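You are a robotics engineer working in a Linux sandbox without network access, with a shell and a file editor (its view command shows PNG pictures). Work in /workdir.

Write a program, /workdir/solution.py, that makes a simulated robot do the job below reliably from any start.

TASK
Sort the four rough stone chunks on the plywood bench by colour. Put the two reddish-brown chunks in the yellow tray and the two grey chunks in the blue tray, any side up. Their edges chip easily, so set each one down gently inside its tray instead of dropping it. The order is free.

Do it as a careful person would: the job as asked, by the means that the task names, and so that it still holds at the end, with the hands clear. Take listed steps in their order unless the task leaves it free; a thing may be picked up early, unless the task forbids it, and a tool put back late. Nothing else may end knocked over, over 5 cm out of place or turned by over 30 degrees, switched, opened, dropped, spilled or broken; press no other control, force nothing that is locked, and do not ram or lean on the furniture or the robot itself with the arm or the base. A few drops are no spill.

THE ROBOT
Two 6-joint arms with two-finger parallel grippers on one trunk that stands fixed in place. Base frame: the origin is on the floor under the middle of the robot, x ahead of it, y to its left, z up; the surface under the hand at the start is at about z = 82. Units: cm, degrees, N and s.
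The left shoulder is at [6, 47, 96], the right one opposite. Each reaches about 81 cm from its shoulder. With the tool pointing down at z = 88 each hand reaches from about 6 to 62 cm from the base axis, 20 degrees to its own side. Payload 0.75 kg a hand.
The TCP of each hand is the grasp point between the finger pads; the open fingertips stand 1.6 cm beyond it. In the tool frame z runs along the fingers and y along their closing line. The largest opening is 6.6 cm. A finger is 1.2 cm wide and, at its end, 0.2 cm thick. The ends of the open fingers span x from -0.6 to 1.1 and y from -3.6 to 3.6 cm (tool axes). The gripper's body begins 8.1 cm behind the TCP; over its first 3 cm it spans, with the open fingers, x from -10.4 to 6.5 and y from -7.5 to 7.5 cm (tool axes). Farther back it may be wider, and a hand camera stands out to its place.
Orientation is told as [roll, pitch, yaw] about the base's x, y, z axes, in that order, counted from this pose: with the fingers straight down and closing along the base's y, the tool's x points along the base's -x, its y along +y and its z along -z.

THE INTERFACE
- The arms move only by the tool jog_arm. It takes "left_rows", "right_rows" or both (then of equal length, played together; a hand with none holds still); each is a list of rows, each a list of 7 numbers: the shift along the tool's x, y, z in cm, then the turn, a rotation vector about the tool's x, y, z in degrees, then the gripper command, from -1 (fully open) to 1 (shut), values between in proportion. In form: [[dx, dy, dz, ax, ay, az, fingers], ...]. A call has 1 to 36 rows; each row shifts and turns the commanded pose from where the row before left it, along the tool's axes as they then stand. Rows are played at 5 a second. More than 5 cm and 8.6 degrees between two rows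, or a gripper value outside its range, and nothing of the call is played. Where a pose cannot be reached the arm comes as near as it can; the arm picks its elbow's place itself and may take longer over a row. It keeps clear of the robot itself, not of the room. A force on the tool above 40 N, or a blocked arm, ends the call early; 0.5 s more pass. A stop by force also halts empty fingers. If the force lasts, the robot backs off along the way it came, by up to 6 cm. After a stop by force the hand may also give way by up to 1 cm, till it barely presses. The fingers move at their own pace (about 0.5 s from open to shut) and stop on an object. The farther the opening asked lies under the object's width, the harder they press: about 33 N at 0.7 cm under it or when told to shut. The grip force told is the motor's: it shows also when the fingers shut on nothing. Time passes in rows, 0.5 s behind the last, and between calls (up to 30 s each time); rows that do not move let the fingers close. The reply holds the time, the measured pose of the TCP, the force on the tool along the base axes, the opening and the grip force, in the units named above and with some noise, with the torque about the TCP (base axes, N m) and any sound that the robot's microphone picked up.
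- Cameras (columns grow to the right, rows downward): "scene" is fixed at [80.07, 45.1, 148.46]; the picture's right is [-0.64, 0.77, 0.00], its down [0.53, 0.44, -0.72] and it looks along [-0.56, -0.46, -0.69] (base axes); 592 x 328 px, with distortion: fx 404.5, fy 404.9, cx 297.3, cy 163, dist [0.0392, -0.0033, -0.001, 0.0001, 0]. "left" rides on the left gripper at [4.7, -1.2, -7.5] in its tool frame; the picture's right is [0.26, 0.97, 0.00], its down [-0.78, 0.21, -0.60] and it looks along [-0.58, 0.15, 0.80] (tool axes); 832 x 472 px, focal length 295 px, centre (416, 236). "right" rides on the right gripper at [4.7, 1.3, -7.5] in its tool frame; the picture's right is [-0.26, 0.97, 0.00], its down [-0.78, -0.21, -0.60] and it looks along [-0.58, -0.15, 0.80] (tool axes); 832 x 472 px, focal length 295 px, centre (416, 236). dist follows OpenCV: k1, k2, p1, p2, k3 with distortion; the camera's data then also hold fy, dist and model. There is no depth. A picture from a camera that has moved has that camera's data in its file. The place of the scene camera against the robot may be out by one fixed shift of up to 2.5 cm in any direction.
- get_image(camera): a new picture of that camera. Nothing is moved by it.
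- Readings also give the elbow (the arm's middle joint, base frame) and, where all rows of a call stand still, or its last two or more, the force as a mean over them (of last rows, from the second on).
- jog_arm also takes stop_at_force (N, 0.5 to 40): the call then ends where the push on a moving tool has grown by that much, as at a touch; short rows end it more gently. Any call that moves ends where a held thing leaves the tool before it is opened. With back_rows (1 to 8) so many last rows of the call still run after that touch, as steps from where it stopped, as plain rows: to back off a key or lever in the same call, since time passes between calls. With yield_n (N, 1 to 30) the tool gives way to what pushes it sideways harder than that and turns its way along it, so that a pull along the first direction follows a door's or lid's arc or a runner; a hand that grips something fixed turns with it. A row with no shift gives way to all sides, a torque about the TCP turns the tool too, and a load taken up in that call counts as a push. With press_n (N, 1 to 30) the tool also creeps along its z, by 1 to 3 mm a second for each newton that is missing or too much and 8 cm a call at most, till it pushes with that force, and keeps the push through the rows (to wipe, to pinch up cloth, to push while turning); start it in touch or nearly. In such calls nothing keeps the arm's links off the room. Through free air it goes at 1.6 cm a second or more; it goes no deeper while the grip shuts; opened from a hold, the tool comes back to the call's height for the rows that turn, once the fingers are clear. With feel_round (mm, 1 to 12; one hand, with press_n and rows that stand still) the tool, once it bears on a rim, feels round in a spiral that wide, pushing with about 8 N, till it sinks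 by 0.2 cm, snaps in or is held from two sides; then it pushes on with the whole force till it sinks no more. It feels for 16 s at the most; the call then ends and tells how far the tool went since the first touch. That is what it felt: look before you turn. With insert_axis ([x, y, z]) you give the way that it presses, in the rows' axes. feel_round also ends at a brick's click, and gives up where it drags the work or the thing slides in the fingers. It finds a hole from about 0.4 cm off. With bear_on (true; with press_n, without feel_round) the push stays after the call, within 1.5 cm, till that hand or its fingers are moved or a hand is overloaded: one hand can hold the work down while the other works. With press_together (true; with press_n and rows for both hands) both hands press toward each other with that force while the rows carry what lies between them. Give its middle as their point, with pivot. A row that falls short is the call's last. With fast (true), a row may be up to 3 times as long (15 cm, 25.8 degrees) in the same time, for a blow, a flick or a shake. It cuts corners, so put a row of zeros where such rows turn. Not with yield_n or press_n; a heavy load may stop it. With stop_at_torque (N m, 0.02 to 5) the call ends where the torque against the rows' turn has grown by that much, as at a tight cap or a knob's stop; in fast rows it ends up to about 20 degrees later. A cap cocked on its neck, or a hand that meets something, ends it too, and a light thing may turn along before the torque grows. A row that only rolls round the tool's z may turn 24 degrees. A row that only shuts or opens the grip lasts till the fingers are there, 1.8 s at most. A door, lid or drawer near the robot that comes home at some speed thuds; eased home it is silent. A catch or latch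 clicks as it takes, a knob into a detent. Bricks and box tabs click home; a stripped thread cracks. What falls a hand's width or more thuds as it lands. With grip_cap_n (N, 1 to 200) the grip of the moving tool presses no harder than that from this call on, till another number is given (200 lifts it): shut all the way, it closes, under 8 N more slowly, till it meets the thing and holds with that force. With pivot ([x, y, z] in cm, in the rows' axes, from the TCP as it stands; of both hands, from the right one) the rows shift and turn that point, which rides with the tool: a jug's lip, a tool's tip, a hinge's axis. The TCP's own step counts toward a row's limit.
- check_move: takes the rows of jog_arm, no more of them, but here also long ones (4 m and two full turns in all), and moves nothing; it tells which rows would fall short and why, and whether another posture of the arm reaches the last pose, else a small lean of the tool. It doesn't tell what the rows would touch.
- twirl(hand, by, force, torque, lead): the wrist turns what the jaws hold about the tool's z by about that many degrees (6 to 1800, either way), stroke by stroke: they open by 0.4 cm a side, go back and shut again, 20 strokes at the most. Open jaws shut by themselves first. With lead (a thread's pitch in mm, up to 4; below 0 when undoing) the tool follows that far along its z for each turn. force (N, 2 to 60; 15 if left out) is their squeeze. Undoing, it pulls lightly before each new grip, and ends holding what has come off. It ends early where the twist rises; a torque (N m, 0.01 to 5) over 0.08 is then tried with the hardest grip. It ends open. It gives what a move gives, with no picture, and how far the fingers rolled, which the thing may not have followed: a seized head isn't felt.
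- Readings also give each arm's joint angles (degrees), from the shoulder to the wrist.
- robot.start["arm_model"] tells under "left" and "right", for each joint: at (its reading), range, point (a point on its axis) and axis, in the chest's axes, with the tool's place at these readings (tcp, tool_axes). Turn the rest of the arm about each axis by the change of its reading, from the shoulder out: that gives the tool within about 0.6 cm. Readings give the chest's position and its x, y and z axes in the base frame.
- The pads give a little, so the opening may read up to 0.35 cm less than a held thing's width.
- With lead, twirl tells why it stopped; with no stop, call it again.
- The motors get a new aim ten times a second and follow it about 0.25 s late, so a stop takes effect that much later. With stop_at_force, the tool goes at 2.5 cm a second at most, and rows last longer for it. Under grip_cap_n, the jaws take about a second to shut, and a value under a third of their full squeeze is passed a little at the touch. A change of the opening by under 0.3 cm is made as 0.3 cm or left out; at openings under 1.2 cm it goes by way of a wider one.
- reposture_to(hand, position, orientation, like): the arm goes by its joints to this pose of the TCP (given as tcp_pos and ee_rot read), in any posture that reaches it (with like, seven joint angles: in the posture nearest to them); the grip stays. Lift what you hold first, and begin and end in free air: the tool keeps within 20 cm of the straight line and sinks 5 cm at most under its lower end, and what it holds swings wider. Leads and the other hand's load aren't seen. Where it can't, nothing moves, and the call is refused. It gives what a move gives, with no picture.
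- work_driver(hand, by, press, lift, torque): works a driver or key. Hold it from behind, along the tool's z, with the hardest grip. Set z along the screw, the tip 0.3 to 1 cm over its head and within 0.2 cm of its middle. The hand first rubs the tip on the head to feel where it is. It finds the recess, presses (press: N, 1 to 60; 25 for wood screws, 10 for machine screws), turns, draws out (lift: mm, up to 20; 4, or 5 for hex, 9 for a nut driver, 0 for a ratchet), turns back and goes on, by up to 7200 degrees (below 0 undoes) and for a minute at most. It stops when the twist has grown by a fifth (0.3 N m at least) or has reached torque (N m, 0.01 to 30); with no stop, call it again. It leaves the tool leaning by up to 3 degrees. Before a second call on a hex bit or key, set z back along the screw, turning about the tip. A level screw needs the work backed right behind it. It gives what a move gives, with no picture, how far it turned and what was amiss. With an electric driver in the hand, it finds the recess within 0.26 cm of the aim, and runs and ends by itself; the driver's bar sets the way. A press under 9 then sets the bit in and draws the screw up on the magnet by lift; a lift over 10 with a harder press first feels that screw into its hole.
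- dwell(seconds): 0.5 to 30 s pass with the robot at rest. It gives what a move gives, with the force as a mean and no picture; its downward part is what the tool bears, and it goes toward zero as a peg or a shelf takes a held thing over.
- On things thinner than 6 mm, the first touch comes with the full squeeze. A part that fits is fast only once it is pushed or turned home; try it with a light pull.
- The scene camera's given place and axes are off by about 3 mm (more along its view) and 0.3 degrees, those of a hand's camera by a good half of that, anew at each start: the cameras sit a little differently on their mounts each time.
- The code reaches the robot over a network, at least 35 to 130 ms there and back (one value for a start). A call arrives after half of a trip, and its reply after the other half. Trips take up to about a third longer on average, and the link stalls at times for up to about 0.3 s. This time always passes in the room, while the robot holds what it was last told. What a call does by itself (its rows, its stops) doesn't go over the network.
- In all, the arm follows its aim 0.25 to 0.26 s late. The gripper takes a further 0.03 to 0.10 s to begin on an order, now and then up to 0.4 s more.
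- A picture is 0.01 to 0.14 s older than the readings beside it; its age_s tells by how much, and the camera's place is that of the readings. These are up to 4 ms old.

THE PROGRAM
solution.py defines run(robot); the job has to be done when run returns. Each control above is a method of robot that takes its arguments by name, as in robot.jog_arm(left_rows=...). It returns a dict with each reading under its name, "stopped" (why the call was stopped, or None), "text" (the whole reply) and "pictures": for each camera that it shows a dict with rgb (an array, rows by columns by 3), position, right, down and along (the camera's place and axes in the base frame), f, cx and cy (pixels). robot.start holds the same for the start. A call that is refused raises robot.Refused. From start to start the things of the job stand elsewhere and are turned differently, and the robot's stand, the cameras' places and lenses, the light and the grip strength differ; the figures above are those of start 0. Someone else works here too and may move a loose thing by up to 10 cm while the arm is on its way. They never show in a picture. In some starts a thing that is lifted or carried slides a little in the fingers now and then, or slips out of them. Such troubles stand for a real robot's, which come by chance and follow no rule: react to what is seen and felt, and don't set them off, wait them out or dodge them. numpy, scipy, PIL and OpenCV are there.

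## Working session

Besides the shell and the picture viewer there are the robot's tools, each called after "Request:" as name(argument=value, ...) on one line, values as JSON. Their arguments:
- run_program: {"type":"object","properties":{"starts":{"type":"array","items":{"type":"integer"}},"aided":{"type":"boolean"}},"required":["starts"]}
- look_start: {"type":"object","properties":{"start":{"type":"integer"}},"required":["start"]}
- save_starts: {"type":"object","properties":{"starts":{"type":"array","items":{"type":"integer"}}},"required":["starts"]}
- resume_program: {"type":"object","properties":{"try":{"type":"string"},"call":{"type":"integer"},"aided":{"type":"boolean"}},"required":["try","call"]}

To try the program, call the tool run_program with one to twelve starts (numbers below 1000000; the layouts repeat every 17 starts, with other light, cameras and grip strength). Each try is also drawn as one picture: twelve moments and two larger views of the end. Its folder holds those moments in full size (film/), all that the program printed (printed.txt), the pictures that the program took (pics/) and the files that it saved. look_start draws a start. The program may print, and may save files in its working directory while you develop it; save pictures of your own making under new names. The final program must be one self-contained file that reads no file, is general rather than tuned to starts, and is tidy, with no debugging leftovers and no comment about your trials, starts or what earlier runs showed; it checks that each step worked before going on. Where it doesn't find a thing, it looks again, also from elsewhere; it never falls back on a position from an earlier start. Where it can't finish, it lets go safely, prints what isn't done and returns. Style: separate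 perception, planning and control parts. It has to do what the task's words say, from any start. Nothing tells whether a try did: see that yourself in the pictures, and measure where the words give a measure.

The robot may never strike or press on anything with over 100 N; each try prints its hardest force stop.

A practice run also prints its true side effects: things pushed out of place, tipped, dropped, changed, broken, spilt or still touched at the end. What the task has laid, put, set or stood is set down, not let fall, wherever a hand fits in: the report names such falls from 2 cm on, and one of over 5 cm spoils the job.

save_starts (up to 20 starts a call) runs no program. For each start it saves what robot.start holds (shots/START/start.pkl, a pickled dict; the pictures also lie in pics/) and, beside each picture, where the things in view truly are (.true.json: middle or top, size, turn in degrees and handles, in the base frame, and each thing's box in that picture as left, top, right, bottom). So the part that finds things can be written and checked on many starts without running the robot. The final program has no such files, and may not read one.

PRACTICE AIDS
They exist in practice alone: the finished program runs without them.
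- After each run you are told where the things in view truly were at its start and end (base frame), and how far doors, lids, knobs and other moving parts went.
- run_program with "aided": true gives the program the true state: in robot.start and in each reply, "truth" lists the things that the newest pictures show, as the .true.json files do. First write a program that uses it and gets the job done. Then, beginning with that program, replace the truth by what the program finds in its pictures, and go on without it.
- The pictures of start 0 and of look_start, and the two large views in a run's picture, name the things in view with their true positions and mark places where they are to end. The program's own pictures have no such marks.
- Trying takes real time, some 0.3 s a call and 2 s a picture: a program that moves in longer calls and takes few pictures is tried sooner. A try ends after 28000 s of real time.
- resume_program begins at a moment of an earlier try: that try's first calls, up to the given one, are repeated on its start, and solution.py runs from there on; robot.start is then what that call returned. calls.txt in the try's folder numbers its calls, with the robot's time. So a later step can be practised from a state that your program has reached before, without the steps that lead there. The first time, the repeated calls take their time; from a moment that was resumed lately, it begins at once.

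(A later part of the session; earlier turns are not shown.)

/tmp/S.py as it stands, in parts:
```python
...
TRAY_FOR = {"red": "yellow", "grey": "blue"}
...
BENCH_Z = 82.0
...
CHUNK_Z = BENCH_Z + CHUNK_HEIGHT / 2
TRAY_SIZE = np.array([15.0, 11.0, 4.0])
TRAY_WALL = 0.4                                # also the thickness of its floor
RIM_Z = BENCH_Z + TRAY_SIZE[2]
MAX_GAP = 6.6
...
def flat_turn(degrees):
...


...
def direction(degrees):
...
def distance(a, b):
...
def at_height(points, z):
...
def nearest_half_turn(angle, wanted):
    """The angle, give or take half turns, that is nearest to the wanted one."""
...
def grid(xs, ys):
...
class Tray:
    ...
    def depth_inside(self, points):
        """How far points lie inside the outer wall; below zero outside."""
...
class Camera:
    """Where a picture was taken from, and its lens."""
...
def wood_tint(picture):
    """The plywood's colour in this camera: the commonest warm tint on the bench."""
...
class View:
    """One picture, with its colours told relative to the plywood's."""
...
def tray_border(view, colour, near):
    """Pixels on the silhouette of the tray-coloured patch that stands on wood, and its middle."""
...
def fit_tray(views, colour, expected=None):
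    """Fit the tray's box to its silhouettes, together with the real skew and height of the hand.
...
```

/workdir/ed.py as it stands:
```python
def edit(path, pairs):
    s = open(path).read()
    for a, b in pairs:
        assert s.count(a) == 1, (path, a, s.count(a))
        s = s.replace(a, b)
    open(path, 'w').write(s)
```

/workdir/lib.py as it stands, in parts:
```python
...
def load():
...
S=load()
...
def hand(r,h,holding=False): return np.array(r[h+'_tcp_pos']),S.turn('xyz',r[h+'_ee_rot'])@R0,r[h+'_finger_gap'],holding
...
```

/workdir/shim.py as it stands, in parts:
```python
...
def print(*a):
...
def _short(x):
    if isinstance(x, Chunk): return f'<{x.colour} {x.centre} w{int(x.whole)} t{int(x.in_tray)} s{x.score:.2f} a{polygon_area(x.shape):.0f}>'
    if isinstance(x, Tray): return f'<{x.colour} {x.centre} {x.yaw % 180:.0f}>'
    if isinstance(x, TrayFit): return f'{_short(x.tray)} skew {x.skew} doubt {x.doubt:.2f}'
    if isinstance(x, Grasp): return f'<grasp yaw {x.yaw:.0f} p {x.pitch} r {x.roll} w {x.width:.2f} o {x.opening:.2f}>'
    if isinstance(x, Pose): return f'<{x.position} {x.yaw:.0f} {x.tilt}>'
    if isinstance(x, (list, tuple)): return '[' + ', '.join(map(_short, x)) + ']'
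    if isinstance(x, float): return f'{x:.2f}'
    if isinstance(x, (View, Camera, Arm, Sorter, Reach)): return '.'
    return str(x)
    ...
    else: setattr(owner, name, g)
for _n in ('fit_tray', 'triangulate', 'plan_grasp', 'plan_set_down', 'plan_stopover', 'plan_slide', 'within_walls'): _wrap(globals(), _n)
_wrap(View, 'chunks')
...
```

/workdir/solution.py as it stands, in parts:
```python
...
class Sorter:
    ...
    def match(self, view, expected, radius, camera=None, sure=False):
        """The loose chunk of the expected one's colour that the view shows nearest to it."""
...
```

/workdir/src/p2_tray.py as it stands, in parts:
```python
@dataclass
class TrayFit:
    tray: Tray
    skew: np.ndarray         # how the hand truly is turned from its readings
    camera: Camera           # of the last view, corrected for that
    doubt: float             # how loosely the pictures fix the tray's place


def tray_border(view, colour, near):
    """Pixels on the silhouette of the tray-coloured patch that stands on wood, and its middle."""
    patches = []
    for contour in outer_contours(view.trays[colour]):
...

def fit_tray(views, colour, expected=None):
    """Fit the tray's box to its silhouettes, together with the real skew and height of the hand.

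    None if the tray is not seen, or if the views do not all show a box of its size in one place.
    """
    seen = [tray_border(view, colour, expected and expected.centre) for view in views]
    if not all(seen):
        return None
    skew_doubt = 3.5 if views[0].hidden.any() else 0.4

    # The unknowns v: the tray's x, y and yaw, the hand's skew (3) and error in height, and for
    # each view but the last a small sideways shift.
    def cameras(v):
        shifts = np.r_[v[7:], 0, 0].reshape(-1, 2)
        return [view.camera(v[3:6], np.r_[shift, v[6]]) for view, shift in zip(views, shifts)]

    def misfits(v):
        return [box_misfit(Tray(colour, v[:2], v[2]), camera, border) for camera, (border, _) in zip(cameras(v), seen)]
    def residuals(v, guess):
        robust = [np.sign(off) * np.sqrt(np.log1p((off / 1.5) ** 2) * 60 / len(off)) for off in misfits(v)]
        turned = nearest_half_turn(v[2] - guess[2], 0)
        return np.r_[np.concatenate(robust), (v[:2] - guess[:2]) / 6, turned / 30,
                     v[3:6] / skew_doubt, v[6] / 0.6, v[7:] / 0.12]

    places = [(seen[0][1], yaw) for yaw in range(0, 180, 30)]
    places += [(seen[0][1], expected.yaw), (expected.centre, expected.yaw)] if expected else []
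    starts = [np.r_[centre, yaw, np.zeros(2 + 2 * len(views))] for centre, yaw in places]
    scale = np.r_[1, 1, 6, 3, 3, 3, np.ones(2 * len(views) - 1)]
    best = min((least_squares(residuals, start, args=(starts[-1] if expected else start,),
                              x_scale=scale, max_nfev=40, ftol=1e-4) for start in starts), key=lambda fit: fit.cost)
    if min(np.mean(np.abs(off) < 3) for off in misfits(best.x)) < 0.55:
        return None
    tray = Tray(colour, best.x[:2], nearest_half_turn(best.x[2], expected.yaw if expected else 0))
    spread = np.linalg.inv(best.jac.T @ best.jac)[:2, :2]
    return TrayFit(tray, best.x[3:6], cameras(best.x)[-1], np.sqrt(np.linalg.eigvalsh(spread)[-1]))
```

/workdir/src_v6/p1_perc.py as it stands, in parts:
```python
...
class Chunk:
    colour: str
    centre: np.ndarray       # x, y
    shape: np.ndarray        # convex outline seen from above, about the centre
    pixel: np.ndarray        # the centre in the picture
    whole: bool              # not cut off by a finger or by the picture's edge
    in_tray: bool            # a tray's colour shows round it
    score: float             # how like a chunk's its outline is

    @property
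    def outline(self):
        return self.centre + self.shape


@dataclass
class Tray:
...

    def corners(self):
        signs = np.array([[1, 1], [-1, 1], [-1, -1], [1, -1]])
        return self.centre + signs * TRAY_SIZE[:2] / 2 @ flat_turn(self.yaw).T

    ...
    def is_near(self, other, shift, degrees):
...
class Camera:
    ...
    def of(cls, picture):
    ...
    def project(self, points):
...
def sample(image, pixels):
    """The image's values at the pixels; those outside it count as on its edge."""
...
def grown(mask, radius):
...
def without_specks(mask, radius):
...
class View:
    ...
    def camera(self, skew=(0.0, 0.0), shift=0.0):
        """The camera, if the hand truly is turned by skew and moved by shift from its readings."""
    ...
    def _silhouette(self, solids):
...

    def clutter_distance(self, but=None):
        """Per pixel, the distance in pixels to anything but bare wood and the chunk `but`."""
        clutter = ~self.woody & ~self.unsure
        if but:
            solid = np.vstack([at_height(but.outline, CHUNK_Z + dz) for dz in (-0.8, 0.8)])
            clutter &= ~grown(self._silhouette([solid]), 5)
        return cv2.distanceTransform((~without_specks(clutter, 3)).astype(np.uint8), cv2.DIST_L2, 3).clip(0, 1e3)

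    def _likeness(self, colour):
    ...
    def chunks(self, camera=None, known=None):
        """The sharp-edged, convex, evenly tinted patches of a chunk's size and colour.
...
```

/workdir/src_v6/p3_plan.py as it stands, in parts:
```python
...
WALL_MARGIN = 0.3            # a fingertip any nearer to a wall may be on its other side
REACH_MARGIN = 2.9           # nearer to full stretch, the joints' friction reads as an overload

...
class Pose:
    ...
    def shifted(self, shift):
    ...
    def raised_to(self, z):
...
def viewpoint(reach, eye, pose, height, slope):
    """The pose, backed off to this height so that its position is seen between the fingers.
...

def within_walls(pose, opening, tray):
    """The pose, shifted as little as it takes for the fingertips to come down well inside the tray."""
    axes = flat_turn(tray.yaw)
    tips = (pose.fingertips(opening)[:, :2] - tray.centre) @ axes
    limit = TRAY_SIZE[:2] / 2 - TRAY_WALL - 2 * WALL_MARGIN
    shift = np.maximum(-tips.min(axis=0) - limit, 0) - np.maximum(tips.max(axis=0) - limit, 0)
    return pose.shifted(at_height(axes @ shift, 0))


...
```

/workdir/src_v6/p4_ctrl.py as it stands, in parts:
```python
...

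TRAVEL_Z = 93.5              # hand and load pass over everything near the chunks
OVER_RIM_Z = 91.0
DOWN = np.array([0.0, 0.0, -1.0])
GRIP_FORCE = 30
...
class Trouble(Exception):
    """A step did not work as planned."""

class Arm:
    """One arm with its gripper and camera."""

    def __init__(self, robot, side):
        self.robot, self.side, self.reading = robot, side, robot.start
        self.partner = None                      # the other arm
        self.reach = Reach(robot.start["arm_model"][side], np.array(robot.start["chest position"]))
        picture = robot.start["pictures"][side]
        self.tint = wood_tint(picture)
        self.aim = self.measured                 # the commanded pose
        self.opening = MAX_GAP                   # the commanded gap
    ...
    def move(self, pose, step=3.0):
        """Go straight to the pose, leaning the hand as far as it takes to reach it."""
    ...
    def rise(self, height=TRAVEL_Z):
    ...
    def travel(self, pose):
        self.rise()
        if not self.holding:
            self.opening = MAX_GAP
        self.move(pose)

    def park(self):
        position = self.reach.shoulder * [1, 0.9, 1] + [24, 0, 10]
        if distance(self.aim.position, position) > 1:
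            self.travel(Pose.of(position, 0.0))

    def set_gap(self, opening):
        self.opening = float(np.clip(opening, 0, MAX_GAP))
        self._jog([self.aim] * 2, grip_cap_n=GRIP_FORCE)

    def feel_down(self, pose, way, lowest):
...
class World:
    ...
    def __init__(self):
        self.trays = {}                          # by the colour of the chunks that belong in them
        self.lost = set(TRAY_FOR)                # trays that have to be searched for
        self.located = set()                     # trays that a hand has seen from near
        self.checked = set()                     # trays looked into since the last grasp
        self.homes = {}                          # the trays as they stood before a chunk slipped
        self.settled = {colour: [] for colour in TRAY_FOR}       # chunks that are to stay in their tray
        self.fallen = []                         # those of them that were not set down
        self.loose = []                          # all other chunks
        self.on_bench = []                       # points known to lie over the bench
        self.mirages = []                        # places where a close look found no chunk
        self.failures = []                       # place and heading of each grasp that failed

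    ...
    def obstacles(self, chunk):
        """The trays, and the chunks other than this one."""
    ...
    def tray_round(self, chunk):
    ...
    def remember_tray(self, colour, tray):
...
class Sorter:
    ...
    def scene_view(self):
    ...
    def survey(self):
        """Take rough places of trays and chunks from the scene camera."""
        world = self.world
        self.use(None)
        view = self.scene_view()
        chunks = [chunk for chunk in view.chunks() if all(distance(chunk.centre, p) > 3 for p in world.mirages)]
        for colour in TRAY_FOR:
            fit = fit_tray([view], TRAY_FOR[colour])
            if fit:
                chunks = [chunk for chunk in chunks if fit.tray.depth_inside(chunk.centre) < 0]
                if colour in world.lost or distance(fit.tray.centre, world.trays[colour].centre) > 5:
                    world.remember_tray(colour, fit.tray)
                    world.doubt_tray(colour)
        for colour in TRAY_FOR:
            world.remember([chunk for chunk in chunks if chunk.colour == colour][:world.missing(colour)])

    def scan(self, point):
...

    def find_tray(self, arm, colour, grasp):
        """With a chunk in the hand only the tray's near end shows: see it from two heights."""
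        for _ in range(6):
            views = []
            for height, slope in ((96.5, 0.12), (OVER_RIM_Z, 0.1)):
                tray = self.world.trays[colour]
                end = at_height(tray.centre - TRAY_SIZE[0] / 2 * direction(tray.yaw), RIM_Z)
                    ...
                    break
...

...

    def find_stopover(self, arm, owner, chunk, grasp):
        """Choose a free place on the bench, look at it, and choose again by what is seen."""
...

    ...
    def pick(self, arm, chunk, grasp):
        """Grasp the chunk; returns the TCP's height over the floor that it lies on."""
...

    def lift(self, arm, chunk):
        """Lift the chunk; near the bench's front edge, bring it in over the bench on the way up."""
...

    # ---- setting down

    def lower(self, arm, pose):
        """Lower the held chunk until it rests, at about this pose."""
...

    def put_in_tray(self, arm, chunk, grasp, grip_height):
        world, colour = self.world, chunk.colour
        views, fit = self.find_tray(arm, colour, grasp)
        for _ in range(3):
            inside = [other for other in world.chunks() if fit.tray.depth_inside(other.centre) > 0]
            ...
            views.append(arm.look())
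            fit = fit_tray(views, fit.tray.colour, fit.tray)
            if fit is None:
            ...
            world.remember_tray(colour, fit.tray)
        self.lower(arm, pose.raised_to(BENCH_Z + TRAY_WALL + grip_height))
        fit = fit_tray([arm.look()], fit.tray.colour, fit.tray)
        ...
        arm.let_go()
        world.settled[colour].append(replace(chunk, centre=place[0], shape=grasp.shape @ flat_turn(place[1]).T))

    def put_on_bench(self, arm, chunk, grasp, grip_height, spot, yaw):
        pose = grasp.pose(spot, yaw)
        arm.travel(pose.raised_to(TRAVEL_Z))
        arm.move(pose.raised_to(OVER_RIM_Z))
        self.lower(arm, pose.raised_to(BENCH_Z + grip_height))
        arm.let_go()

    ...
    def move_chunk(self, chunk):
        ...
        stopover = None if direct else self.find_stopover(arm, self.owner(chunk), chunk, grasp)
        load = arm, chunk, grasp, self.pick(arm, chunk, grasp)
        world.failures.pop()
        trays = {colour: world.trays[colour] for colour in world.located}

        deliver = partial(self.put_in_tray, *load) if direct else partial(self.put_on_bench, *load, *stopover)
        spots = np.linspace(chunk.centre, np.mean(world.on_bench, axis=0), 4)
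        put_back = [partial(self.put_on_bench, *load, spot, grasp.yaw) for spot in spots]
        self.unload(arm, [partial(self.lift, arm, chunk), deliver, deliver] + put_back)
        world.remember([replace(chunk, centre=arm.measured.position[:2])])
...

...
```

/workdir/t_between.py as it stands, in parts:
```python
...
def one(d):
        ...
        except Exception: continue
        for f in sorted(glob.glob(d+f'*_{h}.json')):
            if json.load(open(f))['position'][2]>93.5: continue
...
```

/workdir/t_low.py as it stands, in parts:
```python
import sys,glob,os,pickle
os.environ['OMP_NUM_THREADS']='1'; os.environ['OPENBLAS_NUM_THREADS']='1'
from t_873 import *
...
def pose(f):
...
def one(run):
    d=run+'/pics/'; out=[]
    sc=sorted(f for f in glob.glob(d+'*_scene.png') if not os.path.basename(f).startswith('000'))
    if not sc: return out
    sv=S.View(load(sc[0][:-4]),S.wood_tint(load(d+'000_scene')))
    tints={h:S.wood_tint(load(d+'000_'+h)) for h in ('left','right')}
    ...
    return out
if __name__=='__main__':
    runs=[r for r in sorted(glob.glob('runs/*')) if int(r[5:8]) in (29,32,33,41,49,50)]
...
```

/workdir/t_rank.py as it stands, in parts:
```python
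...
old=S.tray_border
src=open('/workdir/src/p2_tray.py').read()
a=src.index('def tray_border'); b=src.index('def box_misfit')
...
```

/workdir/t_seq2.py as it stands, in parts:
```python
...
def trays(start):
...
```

Request:
resume_program(try="051_start316809", call=32)

```text
start 316809: the program ran to its end; ended at 46 s after 0 calls; force stops 0; side effects: rock was dropped, not set down; picture: runs/052_start316809/film.png
truly, at the start (base frame, cm): rock sample middle [33.7, 8.3, 83.5], turned -2.0 degrees; parts tray middle [46.8, 33.0, 84.0], turned 97.0 degrees; rock sample middle [37.1, -1.9, 83.5], turned 33.0 degrees; parts tray middle [40.1, -16.9, 84.0], turned -41.0 degrees; rock sample middle [43.8, 12.4, 83.5], turned -84.0 degrees; rock sample middle [45.2, -1.8, 83.5], turned -84.0 degrees; circuit board middle [56.2, 15.0, 82.8], turned -92.0 degrees; blue servo horn middle [55.7, 31.5, 86.3], turned to -40.0 degrees (shut -80.0, open 80.0); circuit board middle [56.2, 5.0, 82.8], turned -90.0 degrees; battery cell middle [56.0, -17.0, 85.2], turned -70.0 degrees; servo middle [56.0, 33.0, 83.8], turned -86.0 degrees; circuit board middle [56.2, -5.0, 82.8], turned -89.0 degrees; servo middle [56.0, 41.0, 83.8], turned -96.0 degrees; servo tester dial middle [70.0, 24.0, 88.2], turned to 0.0 degrees (shut 0.0, open 120.0); battery cell middle [56.0, -35.0, 85.2], turned -70.0 degrees; board programmer safety lid middle [71.3, 4.8, 87.6], turned to -0.0 degrees (shut 0.0, open 100.0)
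truly, at the end (base frame, cm): rock sample middle [33.7, 8.3, 83.5], turned -2.0 degrees; parts tray middle [46.8, 33.0, 84.0], turned 97.0 degrees; rock sample middle [34.4, -16.1, 83.8], turned -32.0 degrees; parts tray middle [39.8, -16.5, 84.0], turned -39.0 degrees; rock sample middle [43.8, 12.4, 83.5], turned -84.0 degrees; rock sample middle [45.2, -1.8, 83.5], turned -84.0 degrees; battery cell middle [56.0, -17.0, 85.2], turned -70.0 degrees; circuit board middle [56.2, -5.0, 82.8], turned -89.0 degrees; battery cell middle [56.0, -35.0, 85.2], turned -70.0 degrees; circuit board middle [56.2, 5.0, 82.8], turned -90.0 degrees; servo middle [56.0, 41.0, 83.8], turned -96.0 degrees; blue servo horn middle [55.7, 31.5, 86.3], turned to -40.0 degrees (shut -80.0, open 80.0); board programmer flash key middle [69.2, -7.5, 86.5], slid to -0.0 (shut 0.0, open 0.3); servo middle [56.0, 33.0, 83.8], turned -86.0 degrees; cell tester contact arm middle [72.4, -20.0, 93.5], turned to 110.0 degrees (shut 0.0, open 110.0); cell tester test key middle [70.2, -28.0, 86.7], slid to -0.0 (shut 0.0, open 0.3)
truly, parts that move: blue servo horn turns from -80 (shut) to 80 (open) degrees: -40 at the start, -40 to -40 on the way, -40 at the end; servo tester dial turns from 0 (shut) to 120 (open) degrees: 0 at the start, 0 to 0 on the way, 0 at the end; board programmer safety lid turns from 0 (shut) to 100 (open) degrees: -0 at the start, -0 to -0 on the way, -0 at the end; board programmer flash key slides from 0 (shut) to 3 (open) mm: -0 at the start, -0 to -0 on the way, -0 at the end; cell tester contact arm turns from 0 (shut) to 110 (open) degrees: 110 at the start, 110 to 110 on the way, 110 at the end; cell tester test key slides from 0 (shut) to 3 (open) mm: -0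 at the start, -0 to -0 on the way, -0 at the end; bench power supply output key slides from 0 (shut) to 3 (open) mm: -0 at the start, -0 to -0 on the way, -0 at the end; board programmer firmware dial turns from 0 (shut) to 120 (open) degrees: 0 at the start, 0 to 0 on the way, 0 at the end
time_s: 45.5
left_tcp_pos: [30.02, 42.45, 105.72]
left_ee_rot: [-0.5, 0.4, -0.1]
left_ft_force: [2.3, -1.2, 2.2]
left_torque: [0.03, -0.01, 0.01]
left_finger_gap: 6.6
left_gripper_force: 0.1
left_joint angles: [10.2, -21.5, 0.0, 112.3, 0.6, 89.5, 10.1]
left_elbow: [0.59, 48.01, 126.1]
right_tcp_pos: [36.27, -13.18, 98.82]
right_ee_rot: [-1.4, 0.3, -40.5]
right_ft_force: [-0.4, 0.1, -8.0]
right_torque: [0.39, -0.28, -0.09]
right_finger_gap: 6.59
right_gripper_force: 0.1
right_joint angles: [48.1, 20.4, 0.0, 75.9, 0.3, 85.1, 88.4]
right_elbow: [16.68, -35.09, 121.99]
right joints allow a turn about the tool's z of: [80.0, -260.0]
chest position: [-0.01, -0.0, 96.0]
chest axes: [[1.0, 0.0, 0.0], [0.0, 1.0, 0.0], [0.0, 0.0, 1.0]]
```

```bash
cd /workdir && cp final_v7.py solution.py
```

```text
(no output)
```

View /workdir/m1.png

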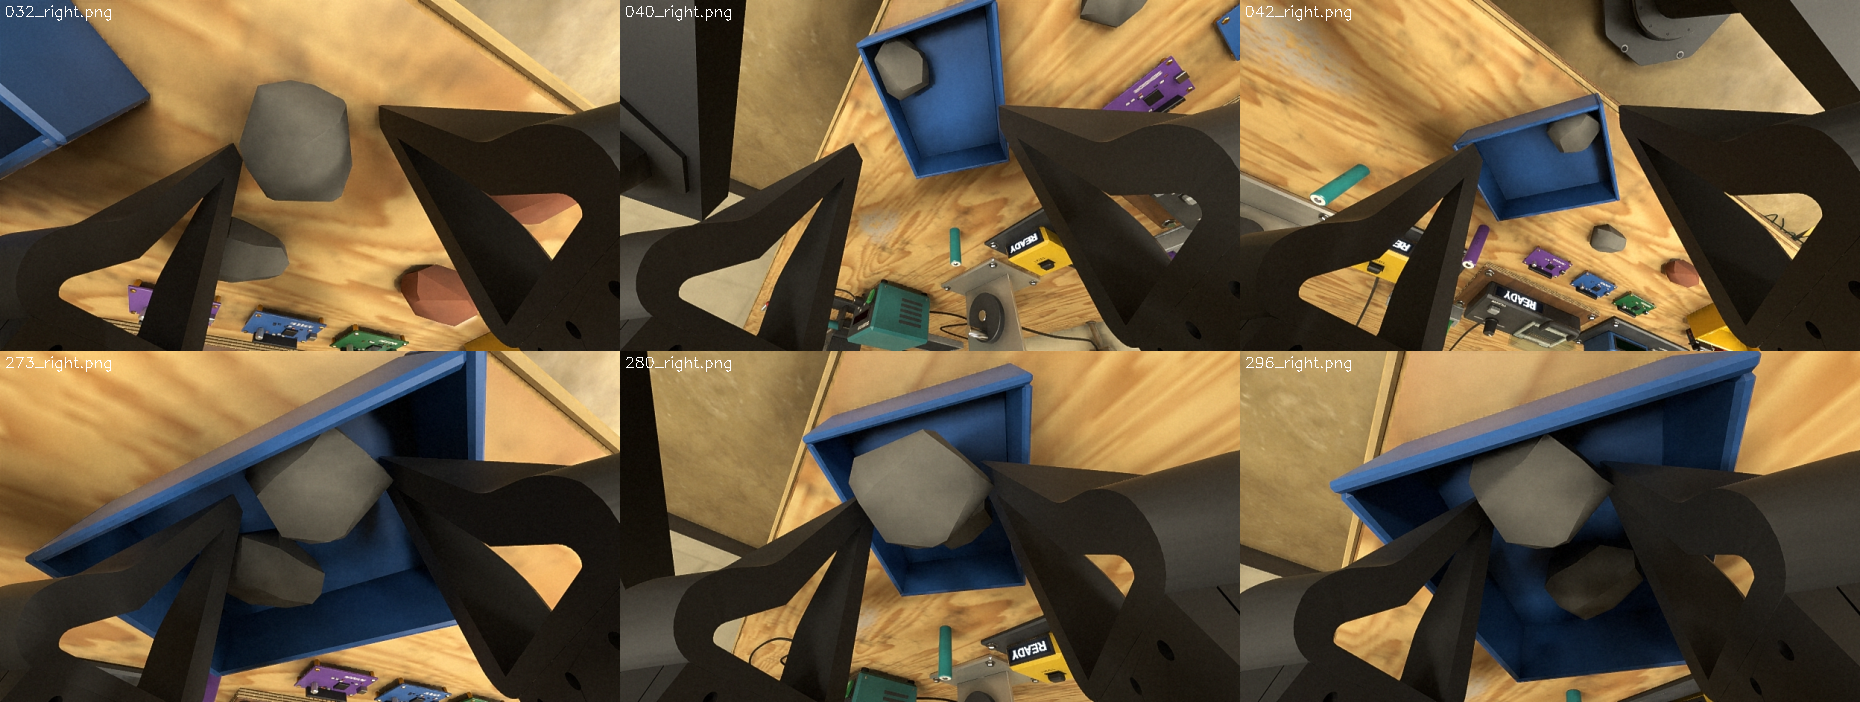

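```bash
cd /workdir && cmp solution.py final_v7.py && cat > t_sag.py <<'E'
import glob,re,numpy as np
np.set_printoptions(precision=2,suppress=True,linewidth=200)
rows=[]
for f in sorted(glob.glob('runs/*/trace.txt')):
    if int(f[5:8])<18: continue
    prev={}
    for l in open(f):
        m=re.match(r'\s+(\d+) t(\S+) ([lr]) n(\d+) \[(.*?)\] \[(.*?)\] lag \[(.*?)\] F \[(.*?)\] gap (\S+) (\S+)',l)
        if not m: continue
        p=np.array(eval(m[5])); lag=np.array(m[7].split(),float); cmd=p-lag; gap=float(m[9]); gf=float(m[10]); h=m[3]
        held=gf>15 and gap>1.8
        if h in prev and held and prev[h][2]:
            d=cmd-prev[h][1]
            rows.append((np.hypot(*d[:2]),d[2],cmd[2],lag[2],prev[h][3],np.hypot(p[0]-6,abs(p[1])-47),eval(m[6])[1],f,m[1]))
        prev[h]=(p,cmd,held,lag[2])
A=np.array([r[:7] for r in rows])
def show(name,k): print(name,k.sum(),'lag pct 0/1/5/50/95/100',np.percentile(A[k,3],[0,1,5,50,95,100]) if k.any() else '')
hi=A[:,2]>88.5
show('lift',hi&(A[:,1]>2)&(A[:,0]<1))
show('lift+in',hi&(A[:,1]>2)&(A[:,0]>=1)&(A[:,0]<5.5))
show('travel up',hi&(A[:,1]>1)&(A[:,0]>=5.5))
show('travel level after lift',hi&(abs(A[:,1])<1)&(A[:,0]>=3)&(A[:,4]<-1))
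show('travel level after descent',hi&(abs(A[:,1])<1)&(A[:,0]>=1.5)&(A[:,4]>-.3))
show('descent',hi&(A[:,1]<-2))
k=hi&(A[:,1]>2)&(A[:,0]<1)
for a in range(30,70,8): show(f' lift at reach {a}',k&(A[:,5]>=a)&(A[:,5]<a+8))
for i in np.argsort(A[:,3]+100*~hi)[:8]: print(A[i],rows[i][7:])
E
python t_sag.py; grep -h -A14 "put_on_bench" runs/027_start10200/trace.txt | head -30
```

```text
lift 182 lag pct 0/1/5/50/95/100 [-3.62 -3.5  -2.9  -2.06 -1.06 -0.74]
lift+in 95 lag pct 0/1/5/50/95/100 [-3.13 -2.86 -2.6  -1.04  0.31  0.49]
travel up 73 lag pct 0/1/5/50/95/100 [-2.09 -2.   -1.46 -0.66 -0.31 -0.09]
travel level after lift 45 lag pct 0/1/5/50/95/100 [-2.21 -2.21 -2.08 -1.07 -0.48 -0.42]
travel level after descent 103 lag pct 0/1/5/50/95/100 [-1.87 -1.6  -1.17  0.09  0.42  0.54]
descent 135 lag pct 0/1/5/50/95/100 [-1.23 -1.08 -0.46  0.56  0.87  1.09]
 lift at reach 30 12 lag pct 0/1/5/50/95/100 [-1.31 -1.3  -1.27 -1.1  -0.87 -0.84]
 lift at reach 38 42 lag pct 0/1/5/50/95/100 [-1.94 -1.88 -1.78 -1.5  -1.17 -0.87]
 lift at reach 46 65 lag pct 0/1/5/50/95/100 [-3.62 -3.56 -2.73 -2.05 -1.58 -1.39]
 lift at reach 54 54 lag pct 0/1/5/50/95/100 [-3.06 -3.02 -2.87 -2.53 -2.13 -2.01]
 lift at reach 62 7 lag pct 0/1/5/50/95/100 [-3.49 -3.49 -3.49 -3.21 -2.71 -2.69]
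[  0.     9.03  93.5   -3.62  -0.38  51.4  -15.7 ] ('runs/020_start1207/trace.txt', '172')
[  0.     9.31  93.5   -3.52  -0.17  50.02 -10.9 ] ('runs/020_start1207/trace.txt', '91')
[  0.     9.18  93.5   -3.49  -0.28  66.22 -39.1 ] ('runs/038_start20412/trace.txt', '34')
[  0.     9.24  93.5   -3.48  -0.24  66.17 -38.7 ] ('runs/037_start20412/trace.txt', '34')
[  0.     9.01  93.5   -3.3   -0.27  62.67 -23.2 ] ('runs/046_start118/trace.txt', '254')
[  0.     9.21  93.5   -3.21  -0.2   64.02 -26.4 ] ('runs/045_start106/trace.txt', '258')
[ 5.    4.4  93.5  -3.13 -2.96 55.01 -7.5 ] ('runs/040_start106/trace.txt', '145')
[ 0.    9.53 93.5  -3.06  0.05 57.82 -6.8 ] ('runs/045_start102/trace.txt', '223')grep: runs/027_start10200/trace.txt: No such file or directory
```

```bash
cd /workdir && cat > t_low4.py <<'E'
import sys,glob,os,pickle
os.environ['OMP_NUM_THREADS']='1'; os.environ['OPENBLAS_NUM_THREADS']='1'
from t_873 import *
from t_low import pose
from multiprocessing import Pool
cv2.setNumThreads(1)
R=pickle.load(open('low.pkl','rb'))
def one(r):
    d=r['run']+'/pics/'; h=r['name'][:-5].split('_')[1]; c='yellow' if h=='left' else 'blue'
    files=[f for f in sorted(glob.glob(d+f'*_{h}.json')) if not os.path.basename(f).startswith('000')]
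    i=files.index(d+r['name']); P=[pose(f) for f in files]; tint=S.wood_tint(load(d+'000_'+h))
    exp=S.Tray(c,*r['exp'])
    j=max(k for k in range(i-3) if P[k][1][2]>97.5 and exp.depth_inside(P[k][1][:2])>-3 and abs(S.nearest_half_turn(np.degrees(np.arctan2(-P[k][2][1,0],-P[k][2][0,0]))-exp.yaw,0))<22)
    out=[]
    for k,hold in ((j,False),(i-3,True),(i-2,True),(i-1,True),(i,True)):
        v=S.View(load(files[k][:-5]),tint,(P[k][1],P[k][2],4.0 if hold else 6.6,hold))
        out.append((v.read_camera.position,v.read_camera.axes,v.read_camera.lens,v.pivot,S.tray_border(v,c,exp.centre)))
    return dict(r,colour=c,views=out)
def safe(r):
    try: return one(r)
    except ValueError: return None
if __name__=='__main__':
    with Pool(2) as p: O=[o for o in p.map(safe,R) if o]
    pickle.dump(O,open('low4.pkl','wb')); print(len(O))
E
time python t_low4.py
cat > t_low5.py <<'E'
import os,pickle,sys
os.environ['OMP_NUM_THREADS']='1'; os.environ['OPENBLAS_NUM_THREADS']='1'
import numpy as np
from lib import S
from multiprocessing import Pool
class V(S.View):
    def __init__(s,t): s.read_camera=S.Camera(*t[:3]); s.pivot=t[3]; s.b=t[4]; s.hidden=np.ones(1,bool)
S.tray_border=lambda v,c,n: v.b
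def pk(f): return f and (f.tray.centre,f.tray.yaw,f.skew,f.doubt)
def one(r):
    v=[V(t) for t in r['views']]; e=S.Tray(r['colour'],*r['exp'])
    F=lambda *k: pk(S.fit_tray([v[i] for i in k],r['colour'],e))
    return dict(r,views=None,look=F(0),B1=F(0,2),B=F(0,2,3))
if __name__=='__main__':
    with Pool(2) as p: O=p.map(one,pickle.load(open('low4.pkl','rb')))
    pickle.dump(O,open('low5.pkl','wb'))
    O=[dict(r,full=r['full'][-1],A=r['low'][-1],A1=r['low'][0]) for r in O]
    good=[r for r in O if r['ver'][3]<0.25 and np.linalg.norm(r['ver'][2][:2])<7 and np.linalg.norm(r['ver'][0]-r['full'][0])<1.2]
    print(len(O),len(good))
    for k in ('look','full','A1','A','B1','B'):
        G=[r for r in good if r[k]]
        print(k,'none',sum(not r[k] for r in O),'place',np.percentile([np.linalg.norm(r[k][0]-r['ver'][0]) for r in G],[50,90,99,100]),'skew',np.percentile([np.linalg.norm((r[k][2]-r['ver'][2])[:2]) for r in G],[50,90,99,100]),'yaw',np.percentile([abs(S.nearest_half_turn(r[k][1]-r['ver'][1],0)) for r in G],[50,90,100]))
E
time python t_low5.py
```

```text
232
232 219
look none 0 place [0.4  0.94 1.27 2.18] skew [1.4  3.04 4.29 4.76] yaw [0.76 1.84 6.44]
full none 0 place [0.24 0.44 0.75 1.04] skew [1.09 2.47 3.68 4.8 ] yaw [1.82 3.93 8.93]
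A1 none 0 place [0.35 0.62 0.95 1.27] skew [ 1.21  2.95  7.03 10.17] yaw [0.38 1.03 5.56]
A none 0 place [0.23 0.48 0.93 1.75] skew [ 1.11  2.54  4.45 13.61] yaw [1.6  3.67 8.78]
B1 none 0 place [0.34 0.63 0.95 1.01] skew [1.2  2.72 3.87 3.97] yaw [ 1.36  4.07 10.17]
B none 0 place [0.21 0.46 0.75 0.87] skew [0.97 2.39 3.5  3.9 ] yaw [1.74 3.88 8.22]
real	0m26.431s
user	0m46.362s
sys	0m2.633s

real	4m1.426s
user	7m50.836s
sys	0m0.192s
```

```bash
cd /workdir && rm -rf src_v7 && cp -r src src_v7 && python - <<'E'
from ed import edit
edit('src/p2_tray.py',[
('''def fit_tray(views, colour, expected=None):
    """Fit the tray's box to its silhouettes, together with the real skew and height of the hand.

    None if the tray is not seen, or if the views do not all show a box of its size in one place.
    """''','''def fit_tray(views, colour, expected=None, skew=None):
    """Fit the tray's box to its silhouettes, together with the real skew and height of the hand.

    A skew found earlier in a like posture steadies the fit to views that show little.
    None if the tray is not seen, or if the views do not all show a box of its size in one place.
    """'''),
('''    skew_doubt = 3.5 if views[0].hidden.any() else 0.4
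''','''    if skew is None:
        skew, skew_doubt = np.zeros(3), 3.5 if views[0].hidden.any() else 0.4
    else:
        skew_doubt = SKEW_DOUBT
'''),
('v[3:6] / skew_doubt','(v[3:6] - skew) / skew_doubt'),
('np.r_[centre, yaw, np.zeros(2 + 2 * len(views))]','np.r_[centre, yaw, skew, np.zeros(2 * len(views) - 1)]'),
])
E
cat > t_low6.py <<'E'
from t_low5 import *
def one(a):
    r,look=a
    v=[V(t) for t in r['views']]; e=S.Tray(r['colour'],*r['exp']); o={}
    for s in (0.7,1.2):
        S.SKEW_DOUBT=np.array([s,s,2.0])
        for n,k in (('1',(2,)),('',(2,3))):
            o[f'C{n} {s}']=pk(S.fit_tray([v[i] for i in k],r['colour'],e,look[2]*[1,1,0]))
    return o
if __name__=='__main__':
    P=pickle.load(open('low5.pkl','rb'))
    with Pool(2) as p: O=p.map(one,list(zip(pickle.load(open('low4.pkl','rb')),[r['look'] for r in P])))
    keys=list(O[0]); O=[dict(r,**o) for r,o in zip(P,O)]; pickle.dump(O,open('low6.pkl','wb'))
    O=[dict(r,full=r['full'][-1]) for r in O]
    good=[r for r in O if r['ver'][3]<0.25 and np.linalg.norm(r['ver'][2][:2])<7 and np.linalg.norm(r['ver'][0]-r['full'][0])<1.2]
    for k in ['full','B']+keys:
        G=[r for r in good if r[k]]
        print(k,'none',sum(not r[k] for r in O),'place',np.percentile([np.linalg.norm(r[k][0]-r['ver'][0]) for r in G],[50,90,99,100]),'skew',np.percentile([np.linalg.norm((r[k][2]-r['ver'][2])[:2]) for r in G],[50,90,99,100]),'yaw',np.percentile([abs(S.nearest_half_turn(r[k][1]-r['ver'][1],0)) for r in G],[50,90,100]))
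E
time timeout 560 python t_low6.py
```

```text
full none 0 place [0.24 0.44 0.75 1.04] skew [1.09 2.47 3.68 4.8 ] yaw [1.82 3.93 8.93]
B none 0 place [0.21 0.46 0.75 0.87] skew [0.97 2.39 3.5  3.9 ] yaw [1.74 3.88 8.22]
C1 0.7 none 0 place [0.28 0.59 0.83 0.91] skew [1.18 2.58 3.74 3.91] yaw [0.46 1.14 5.44]
C 0.7 none 0 place [0.21 0.41 0.67 0.98] skew [1.05 2.39 3.51 3.74] yaw [1.33 3.16 7.89]
C1 1.2 none 0 place [0.3  0.59 0.83 0.93] skew [1.1  2.5  3.56 3.77] yaw [0.43 1.1  5.49]
C 1.2 none 0 place [0.21 0.43 0.71 0.95] skew [1.03 2.1  3.29 3.76] yaw [1.33 3.16 7.85]
real	3m22.967s
user	6m33.815s
sys	0m0.176s
```

```bash
cd /workdir && python - <<'E'
from ed import edit
edit('src/p2_tray.py',[("        skew_doubt = SKEW_DOUBT\n","        skew_doubt = np.array([1.2, 1.2, 2.5])\n")])
edit('src/p1_perc.py',[
('''    def corners(self):
''','''    @property
    def near_end(self):
        return self.centre - TRAY_SIZE[0] / 2 * direction(self.yaw)

    def corners(self):
'''),
('''    def clutter_distance(self, but=None):
        """Per pixel, the distance in pixels to anything but bare wood and the chunk `but`."""
        clutter = ~self.woody & ~self.unsure
        if but:
            solid = np.vstack([at_height(but.outline, CHUNK_Z + dz) for dz in (-0.8, 0.8)])
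            clutter &= ~grown(self._silhouette([solid]), 5)
        return cv2.distanceTransform((~without_specks(clutter, 3)).astype(np.uint8), cv2.DIST_L2, 3).clip(0, 1e3)
''','''    def _clutter(self, chunks):
        """Where anything shows but bare wood and these chunks."""
        solids = [np.vstack([at_height(chunk.outline, CHUNK_Z + dz) for dz in (-0.8, 0.8)]) for chunk in chunks]
        return without_specks(~self.woody & ~self.unsure & ~grown(self._silhouette(solids), 5), 3)

    def clutter_distance(self, but):
        """Per pixel, the distance in pixels to anything but bare wood and the chunk `but`."""
        return cv2.distanceTransform((~self._clutter([but])).astype(np.uint8), cv2.DIST_L2, 3).clip(0, 1e3)

    def may_be_tall(self, spots, chunks):
        """Per spot, whether something other than a tray or these chunks may stand there, higher than a rim."""
        things = self._clutter(chunks) & ~grown(self.trays["yellow"] | self.trays["blue"], 5)
        return np.all([sample(things, self.read_camera.project(at_height(spots, z)))
                       for z in (BENCH_Z + 1, RIM_Z - 1, RIM_Z + 1)], axis=0)
'''),
])
edit('src/p3_plan.py',[
('''REACH_MARGIN = 2.9 ''','''TALL_Z = 89.0                # the top of anything that stands among the chunks
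REACH_MARGIN = 2.9 '''),
('''def within_walls(pose, opening, tray):''','''def plan_hurdle(view, chunk, goal, bench, trays, others):
    """The height that the chunk has to pass over on its way to the goal."""
    way = goal - chunk.centre
    strip = grid(np.arange(0, np.linalg.norm(way) + 0.1, 0.7), np.arange(-3.5, 3.6, 0.7))
    spots = chunk.centre + strip @ flat_turn(np.degrees(np.arctan2(*way[::-1]))).T
    free = (spots[:, 0] > bench[:, 0].min()) & np.all([tray.depth_inside(spots) < -1.5 for tray in trays], axis=0)
    return TALL_Z if np.any(free & view.may_be_tall(spots, [chunk] + others)) else RIM_Z


def within_walls(pose, opening, tray):'''),
])
edit('src/p4_ctrl.py',[
('''TRAVEL_Z = 93.5              # hand and load pass over everything near the chunks
OVER_RIM_Z = 91.0
''','''TRAVEL_Z = 93.5              # an empty hand passes over everything near the chunks
OVER_RIM_Z = 91.0            # a loaded hand told to be this high clears a tray's rim, though it sags
LOAD_ROOM = 1.8              # kept under a carried chunk
'''),
('''class Arm:
    """One arm with its gripper and camera."""
''','''@dataclass
class Load:
    chunk: Chunk
    grasp: Grasp
    hang: float              # how far the chunk's underside is below the TCP
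    hurdle: float            # the height that it has to pass over


class Arm:
    """One arm with its gripper and camera."""
'''),
('''        self.rise()
        if not self.holding:
            self.opening = MAX_GAP
        self.move(pose)
''','''        self.rise()
        if not self.holding:
            self.opening = MAX_GAP
        self.move(pose)

    def carry(self, load, pose):
        """Bring a chunk over to the pose. It chips if it falls, so it stays as low as it can."""
        self.rise(OVER_RIM_Z)
        sag = self.aim.position[2] - self.height
        self.rise(load.hurdle + LOAD_ROOM + load.hang + sag)
        if load.hurdle > RIM_Z:
            self.move(pose.raised_to(self.aim.position[2]))
        self.move(pose.raised_to(OVER_RIM_Z))
'''),
('''        self.homes = {}                          # the trays as they stood before a chunk slipped
''','''        self.homes = {}                          # the trays as they stood before a chunk slipped
        self.skews = {}                          # how a hand over each tray is turned from its readings
'''),
('''            world.remember_tray(colour, fit.tray)
            if fit.tray.is_near(tray, 4.0, 20):
''','''            world.remember_tray(colour, fit.tray)
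            if swing == 0:
                world.skews[colour] = fit.skew
            if fit.tray.is_near(tray, 4.0, 20):
'''),
])
s=open('src/p4_ctrl.py').read()
a=s.index('    def find_tray('); b=s.index('    def find_stopover(')
s=s[:a]+'''    def find_tray(self, arm, load):
        """Carry a chunk to its tray and look at the near end, which is all that shows past the chunk."""
        world, colour = self.world, load.chunk.colour
        for _ in range(4):
            tray = world.trays[colour]
            end = Pose.of(at_height(tray.near_end, RIM_Z), tray.yaw, load.grasp.pitch, load.grasp.roll)
            arm.carry(load, viewpoint(arm.reach, arm.eye, end, OVER_RIM_Z, slope=0.1))
            view = arm.look()
            fit = fit_tray([view], tray.colour, tray, world.skews.get(colour))
            if fit and fit.doubt < 2.5 and fit.tray.is_near(tray, 3.0, 20):
                world.remember_tray(colour, fit.tray)
                return view, fit
            fit = fit or fit_tray([self.scene_view()], tray.colour, tray)
            if fit is None:
                break
            back = 4 * (fit.doubt > 2.5) * direction(fit.tray.yaw)       # the hand may have passed the end
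            world.remember_tray(colour, replace(fit.tray, centre=fit.tray.centre - back))
        raise Trouble(f"the {TRAY_FOR[colour]} tray was not found")

'''+s[b:]
a=s.index('    def lift(self, arm, chunk):'); b=s.index('    # ---- setting down')
s=s[:a]+'''    def leave_edge(self, arm, load):
        """Bring a chunk that lay near the bench's front edge in over the bench."""
        inward = min(np.mean(self.world.on_bench, axis=0)[0] - load.chunk.centre[0], 5.0)
        if inward > 1 and not self.world.tray_round(load.chunk):
            arm.carry(load, arm.aim.shifted([inward, 0, 0]))

'''+s[b:]
open('src/p4_ctrl.py','w').write(s)
edit('src/p4_ctrl.py',[
('''    def put_in_tray(self, arm, chunk, grasp, grip_height):
        world, colour = self.world, chunk.colour
        views, fit = self.find_tray(arm, colour, grasp)
''','''    def put_in_tray(self, arm, load):
        world, colour, grasp = self.world, load.chunk.colour, load.grasp
        view, fit = self.find_tray(arm, load)
        views = [view]
'''),
('fit = fit_tray(views, fit.tray.colour, fit.tray)','fit = fit_tray(views, fit.tray.colour, fit.tray, world.skews.get(colour))'),
('pose.raised_to(BENCH_Z + TRAY_WALL + grip_height)','pose.raised_to(BENCH_Z + TRAY_WALL + load.hang)'),
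('replace(chunk, centre=place[0], shape=','replace(load.chunk, centre=place[0], shape='),
('''    def put_on_bench(self, arm, chunk, grasp, grip_height, spot, yaw):
        pose = grasp.pose(spot, yaw)
        arm.travel(pose.raised_to(TRAVEL_Z))
        arm.move(pose.raised_to(OVER_RIM_Z))
        self.lower(arm, pose.raised_to(BENCH_Z + grip_height))
''','''    def put_on_bench(self, arm, load, spot, yaw):
        pose = load.grasp.pose(spot, yaw)
        arm.carry(load, pose)
        self.lower(arm, pose.raised_to(BENCH_Z + load.hang))
'''),
('''        load = arm, chunk, grasp, self.pick(arm, chunk, grasp)
''','''        goal = world.trays[chunk.colour].near_end if direct else stopover[0]
        hurdle = plan_hurdle(view, chunk, goal, np.array(world.on_bench), *world.obstacles(chunk))
        load = Load(chunk, grasp, self.pick(arm, chunk, grasp), hurdle)
'''),
('''        deliver = partial(self.put_in_tray, *load) if direct else partial(self.put_on_bench, *load, *stopover)
''','''        deliver = partial(self.put_in_tray, arm, load) if direct else partial(self.put_on_bench, arm, load, *stopover)
'''),
('partial(self.put_on_bench, *load, spot, grasp.yaw)','partial(self.put_on_bench, arm, load, spot, grasp.yaw)'),
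('partial(self.lift, arm, chunk)','partial(self.leave_edge, arm, load)'),
])
edit('shim.py',[("'within_walls')","'within_walls', 'plan_hurdle')"),("    if isinstance(x, float)","    if isinstance(x, Load): return f'<load {_short(x.chunk)} hang {x.hang:.2f} hurdle {x.hurdle}>'\n    if isinstance(x, float)")])
E
awk 'length>120' src/*.py; grep -n "travel(\|clutter_distance\|look_at(" src/*.py
cat > t_hurdle.py <<'E'
import sys,glob,os,pickle
from t_low import *
def one(run):
    d=run+'/pics/'; out=[]
    sc=sorted(f for f in glob.glob(d+'*_scene.png') if not os.path.basename(f).startswith('000'))
    sv=S.View(load(sc[0][:-4]),S.wood_tint(load(d+'000_scene')))
    tints={h:S.wood_tint(load(d+'000_'+h)) for h in ('left','right')}
    files=[f for f in sorted(glob.glob(d+'*.json')) if not os.path.basename(f).startswith('000') and 'scene' not in f and 'true' not in f]
    P=[pose(f) for f in files]
    def V(i): return S.View(load(files[i][:-5]),tints[P[i][0]],(P[i][1],P[i][2],6.6,False))
    T={}
    for c,h in (('yellow','left'),('blue','right')):
        f=S.fit_tray([sv],c); i=[p[0] for p in P].index(h)
        g=f and S.fit_tray([V(i)],c,f.tray)
        if not g: return out
        t=g.tray; t.yaw=S.nearest_half_turn(t.yaw,np.degrees(np.arctan2(t.centre[1]-(47 if h=='left' else -47),t.centre[0]-6))); T[c]=t
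    bench=[p for t in T.values() for p in (t.corners()+3*t.centre)/4]
    for i in range(len(P)-3):
        z=[P[k][1][2] for k in range(i,i+4)]
        if z[0]>96.5 and 94<z[1]<99 and 87<z[2]<92 and z[3]<85 and all(t.depth_inside(P[i+3][1][:2])<0 for t in T.values()):
            v=V(i); C=v.chunks()
            if not C: continue
            ch=min(C,key=lambda c:S.distance(c.centre,P[i+3][1][:2]))
            if S.distance(ch.centre,P[i+3][1][:2])>3.5: continue
            bench.append(ch.centre); oth=[c for c in C if c is not ch and c.whole and S.distance(c.centre,ch.centre)<14]
            oth+=[c for c in sv.chunks() if all(S.distance(c.centre,o.centre)>4.5 for o in oth+[ch])]
            goal=T[S.TRAY_FOR[ch.colour]].near_end
            out.append((run,os.path.basename(files[i]),ch.centre,goal,S.plan_hurdle(v,ch,goal,np.array(bench),list(T.values()),oth)))
    return out
if __name__=='__main__':
    runs=[r for r in sorted(glob.glob('runs/*')) if int(r[5:8]) in (49,50,51)]
    with Pool(2) as p: R=sum(p.map(one,runs),[])
    pickle.dump(R,open('hurdle.pkl','wb')); print(len(R),'views; tall:',sum(r[4]>86 for r in R))
    for r in R:
        if r[4]>86: print(*r)
E
time python t_hurdle.py
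```

```text
src/p1_perc.py:200:    def clutter_distance(self, but):
src/p3_plan.py:154:    clutter = None if any(tray.holds(chunk) for tray in trays) else view.clutter_distance(but=chunk)
src/p3_plan.py:223:    clutter = view and view.clutter_distance(but=chunk)
src/p4_ctrl.py:77:    def look_at(self, target, yaw, height, slope):
src/p4_ctrl.py:78:        self.travel(viewpoint(self.reach, self.eye, Pose.of(target, yaw), height, slope))
src/p4_ctrl.py:119:    def travel(self, pose):
src/p4_ctrl.py:137:            self.travel(Pose.of(position, 0.0))
src/p4_ctrl.py:293:        view = self.use(self.arm_at(point)).look_at(at_height(point, CHUNK_Z), 0.0, height=104, slope=0.35)
src/p4_ctrl.py:309:            view = arm.look_at(at_height(tray.centre, RIM_Z), yaw, height=100, slope=0.42)
src/p4_ctrl.py:358:            view = arm.look_at(at_height(chunk.centre, CHUNK_Z), heading, height=98, slope=0.42)
src/p4_ctrl.py:403:        return plan(arm.look_at(at_height(place[0], CHUNK_Z), arm.reach.heading(place[0]), height=102, slope=0.35))
src/p4_ctrl.py:539:        arm.travel(start.raised_to(TRAVEL_Z))
164 views; tall: 2
runs/049_start40805 114_right.json [43.75 -7.07] [33.82 20.46] 89.0
runs/051_start310005 180_left.json [51.87 10.12] [40.65 31.18] 89.0
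real	0m35.675s
user	1m0.620s
sys	0m0.881s
```

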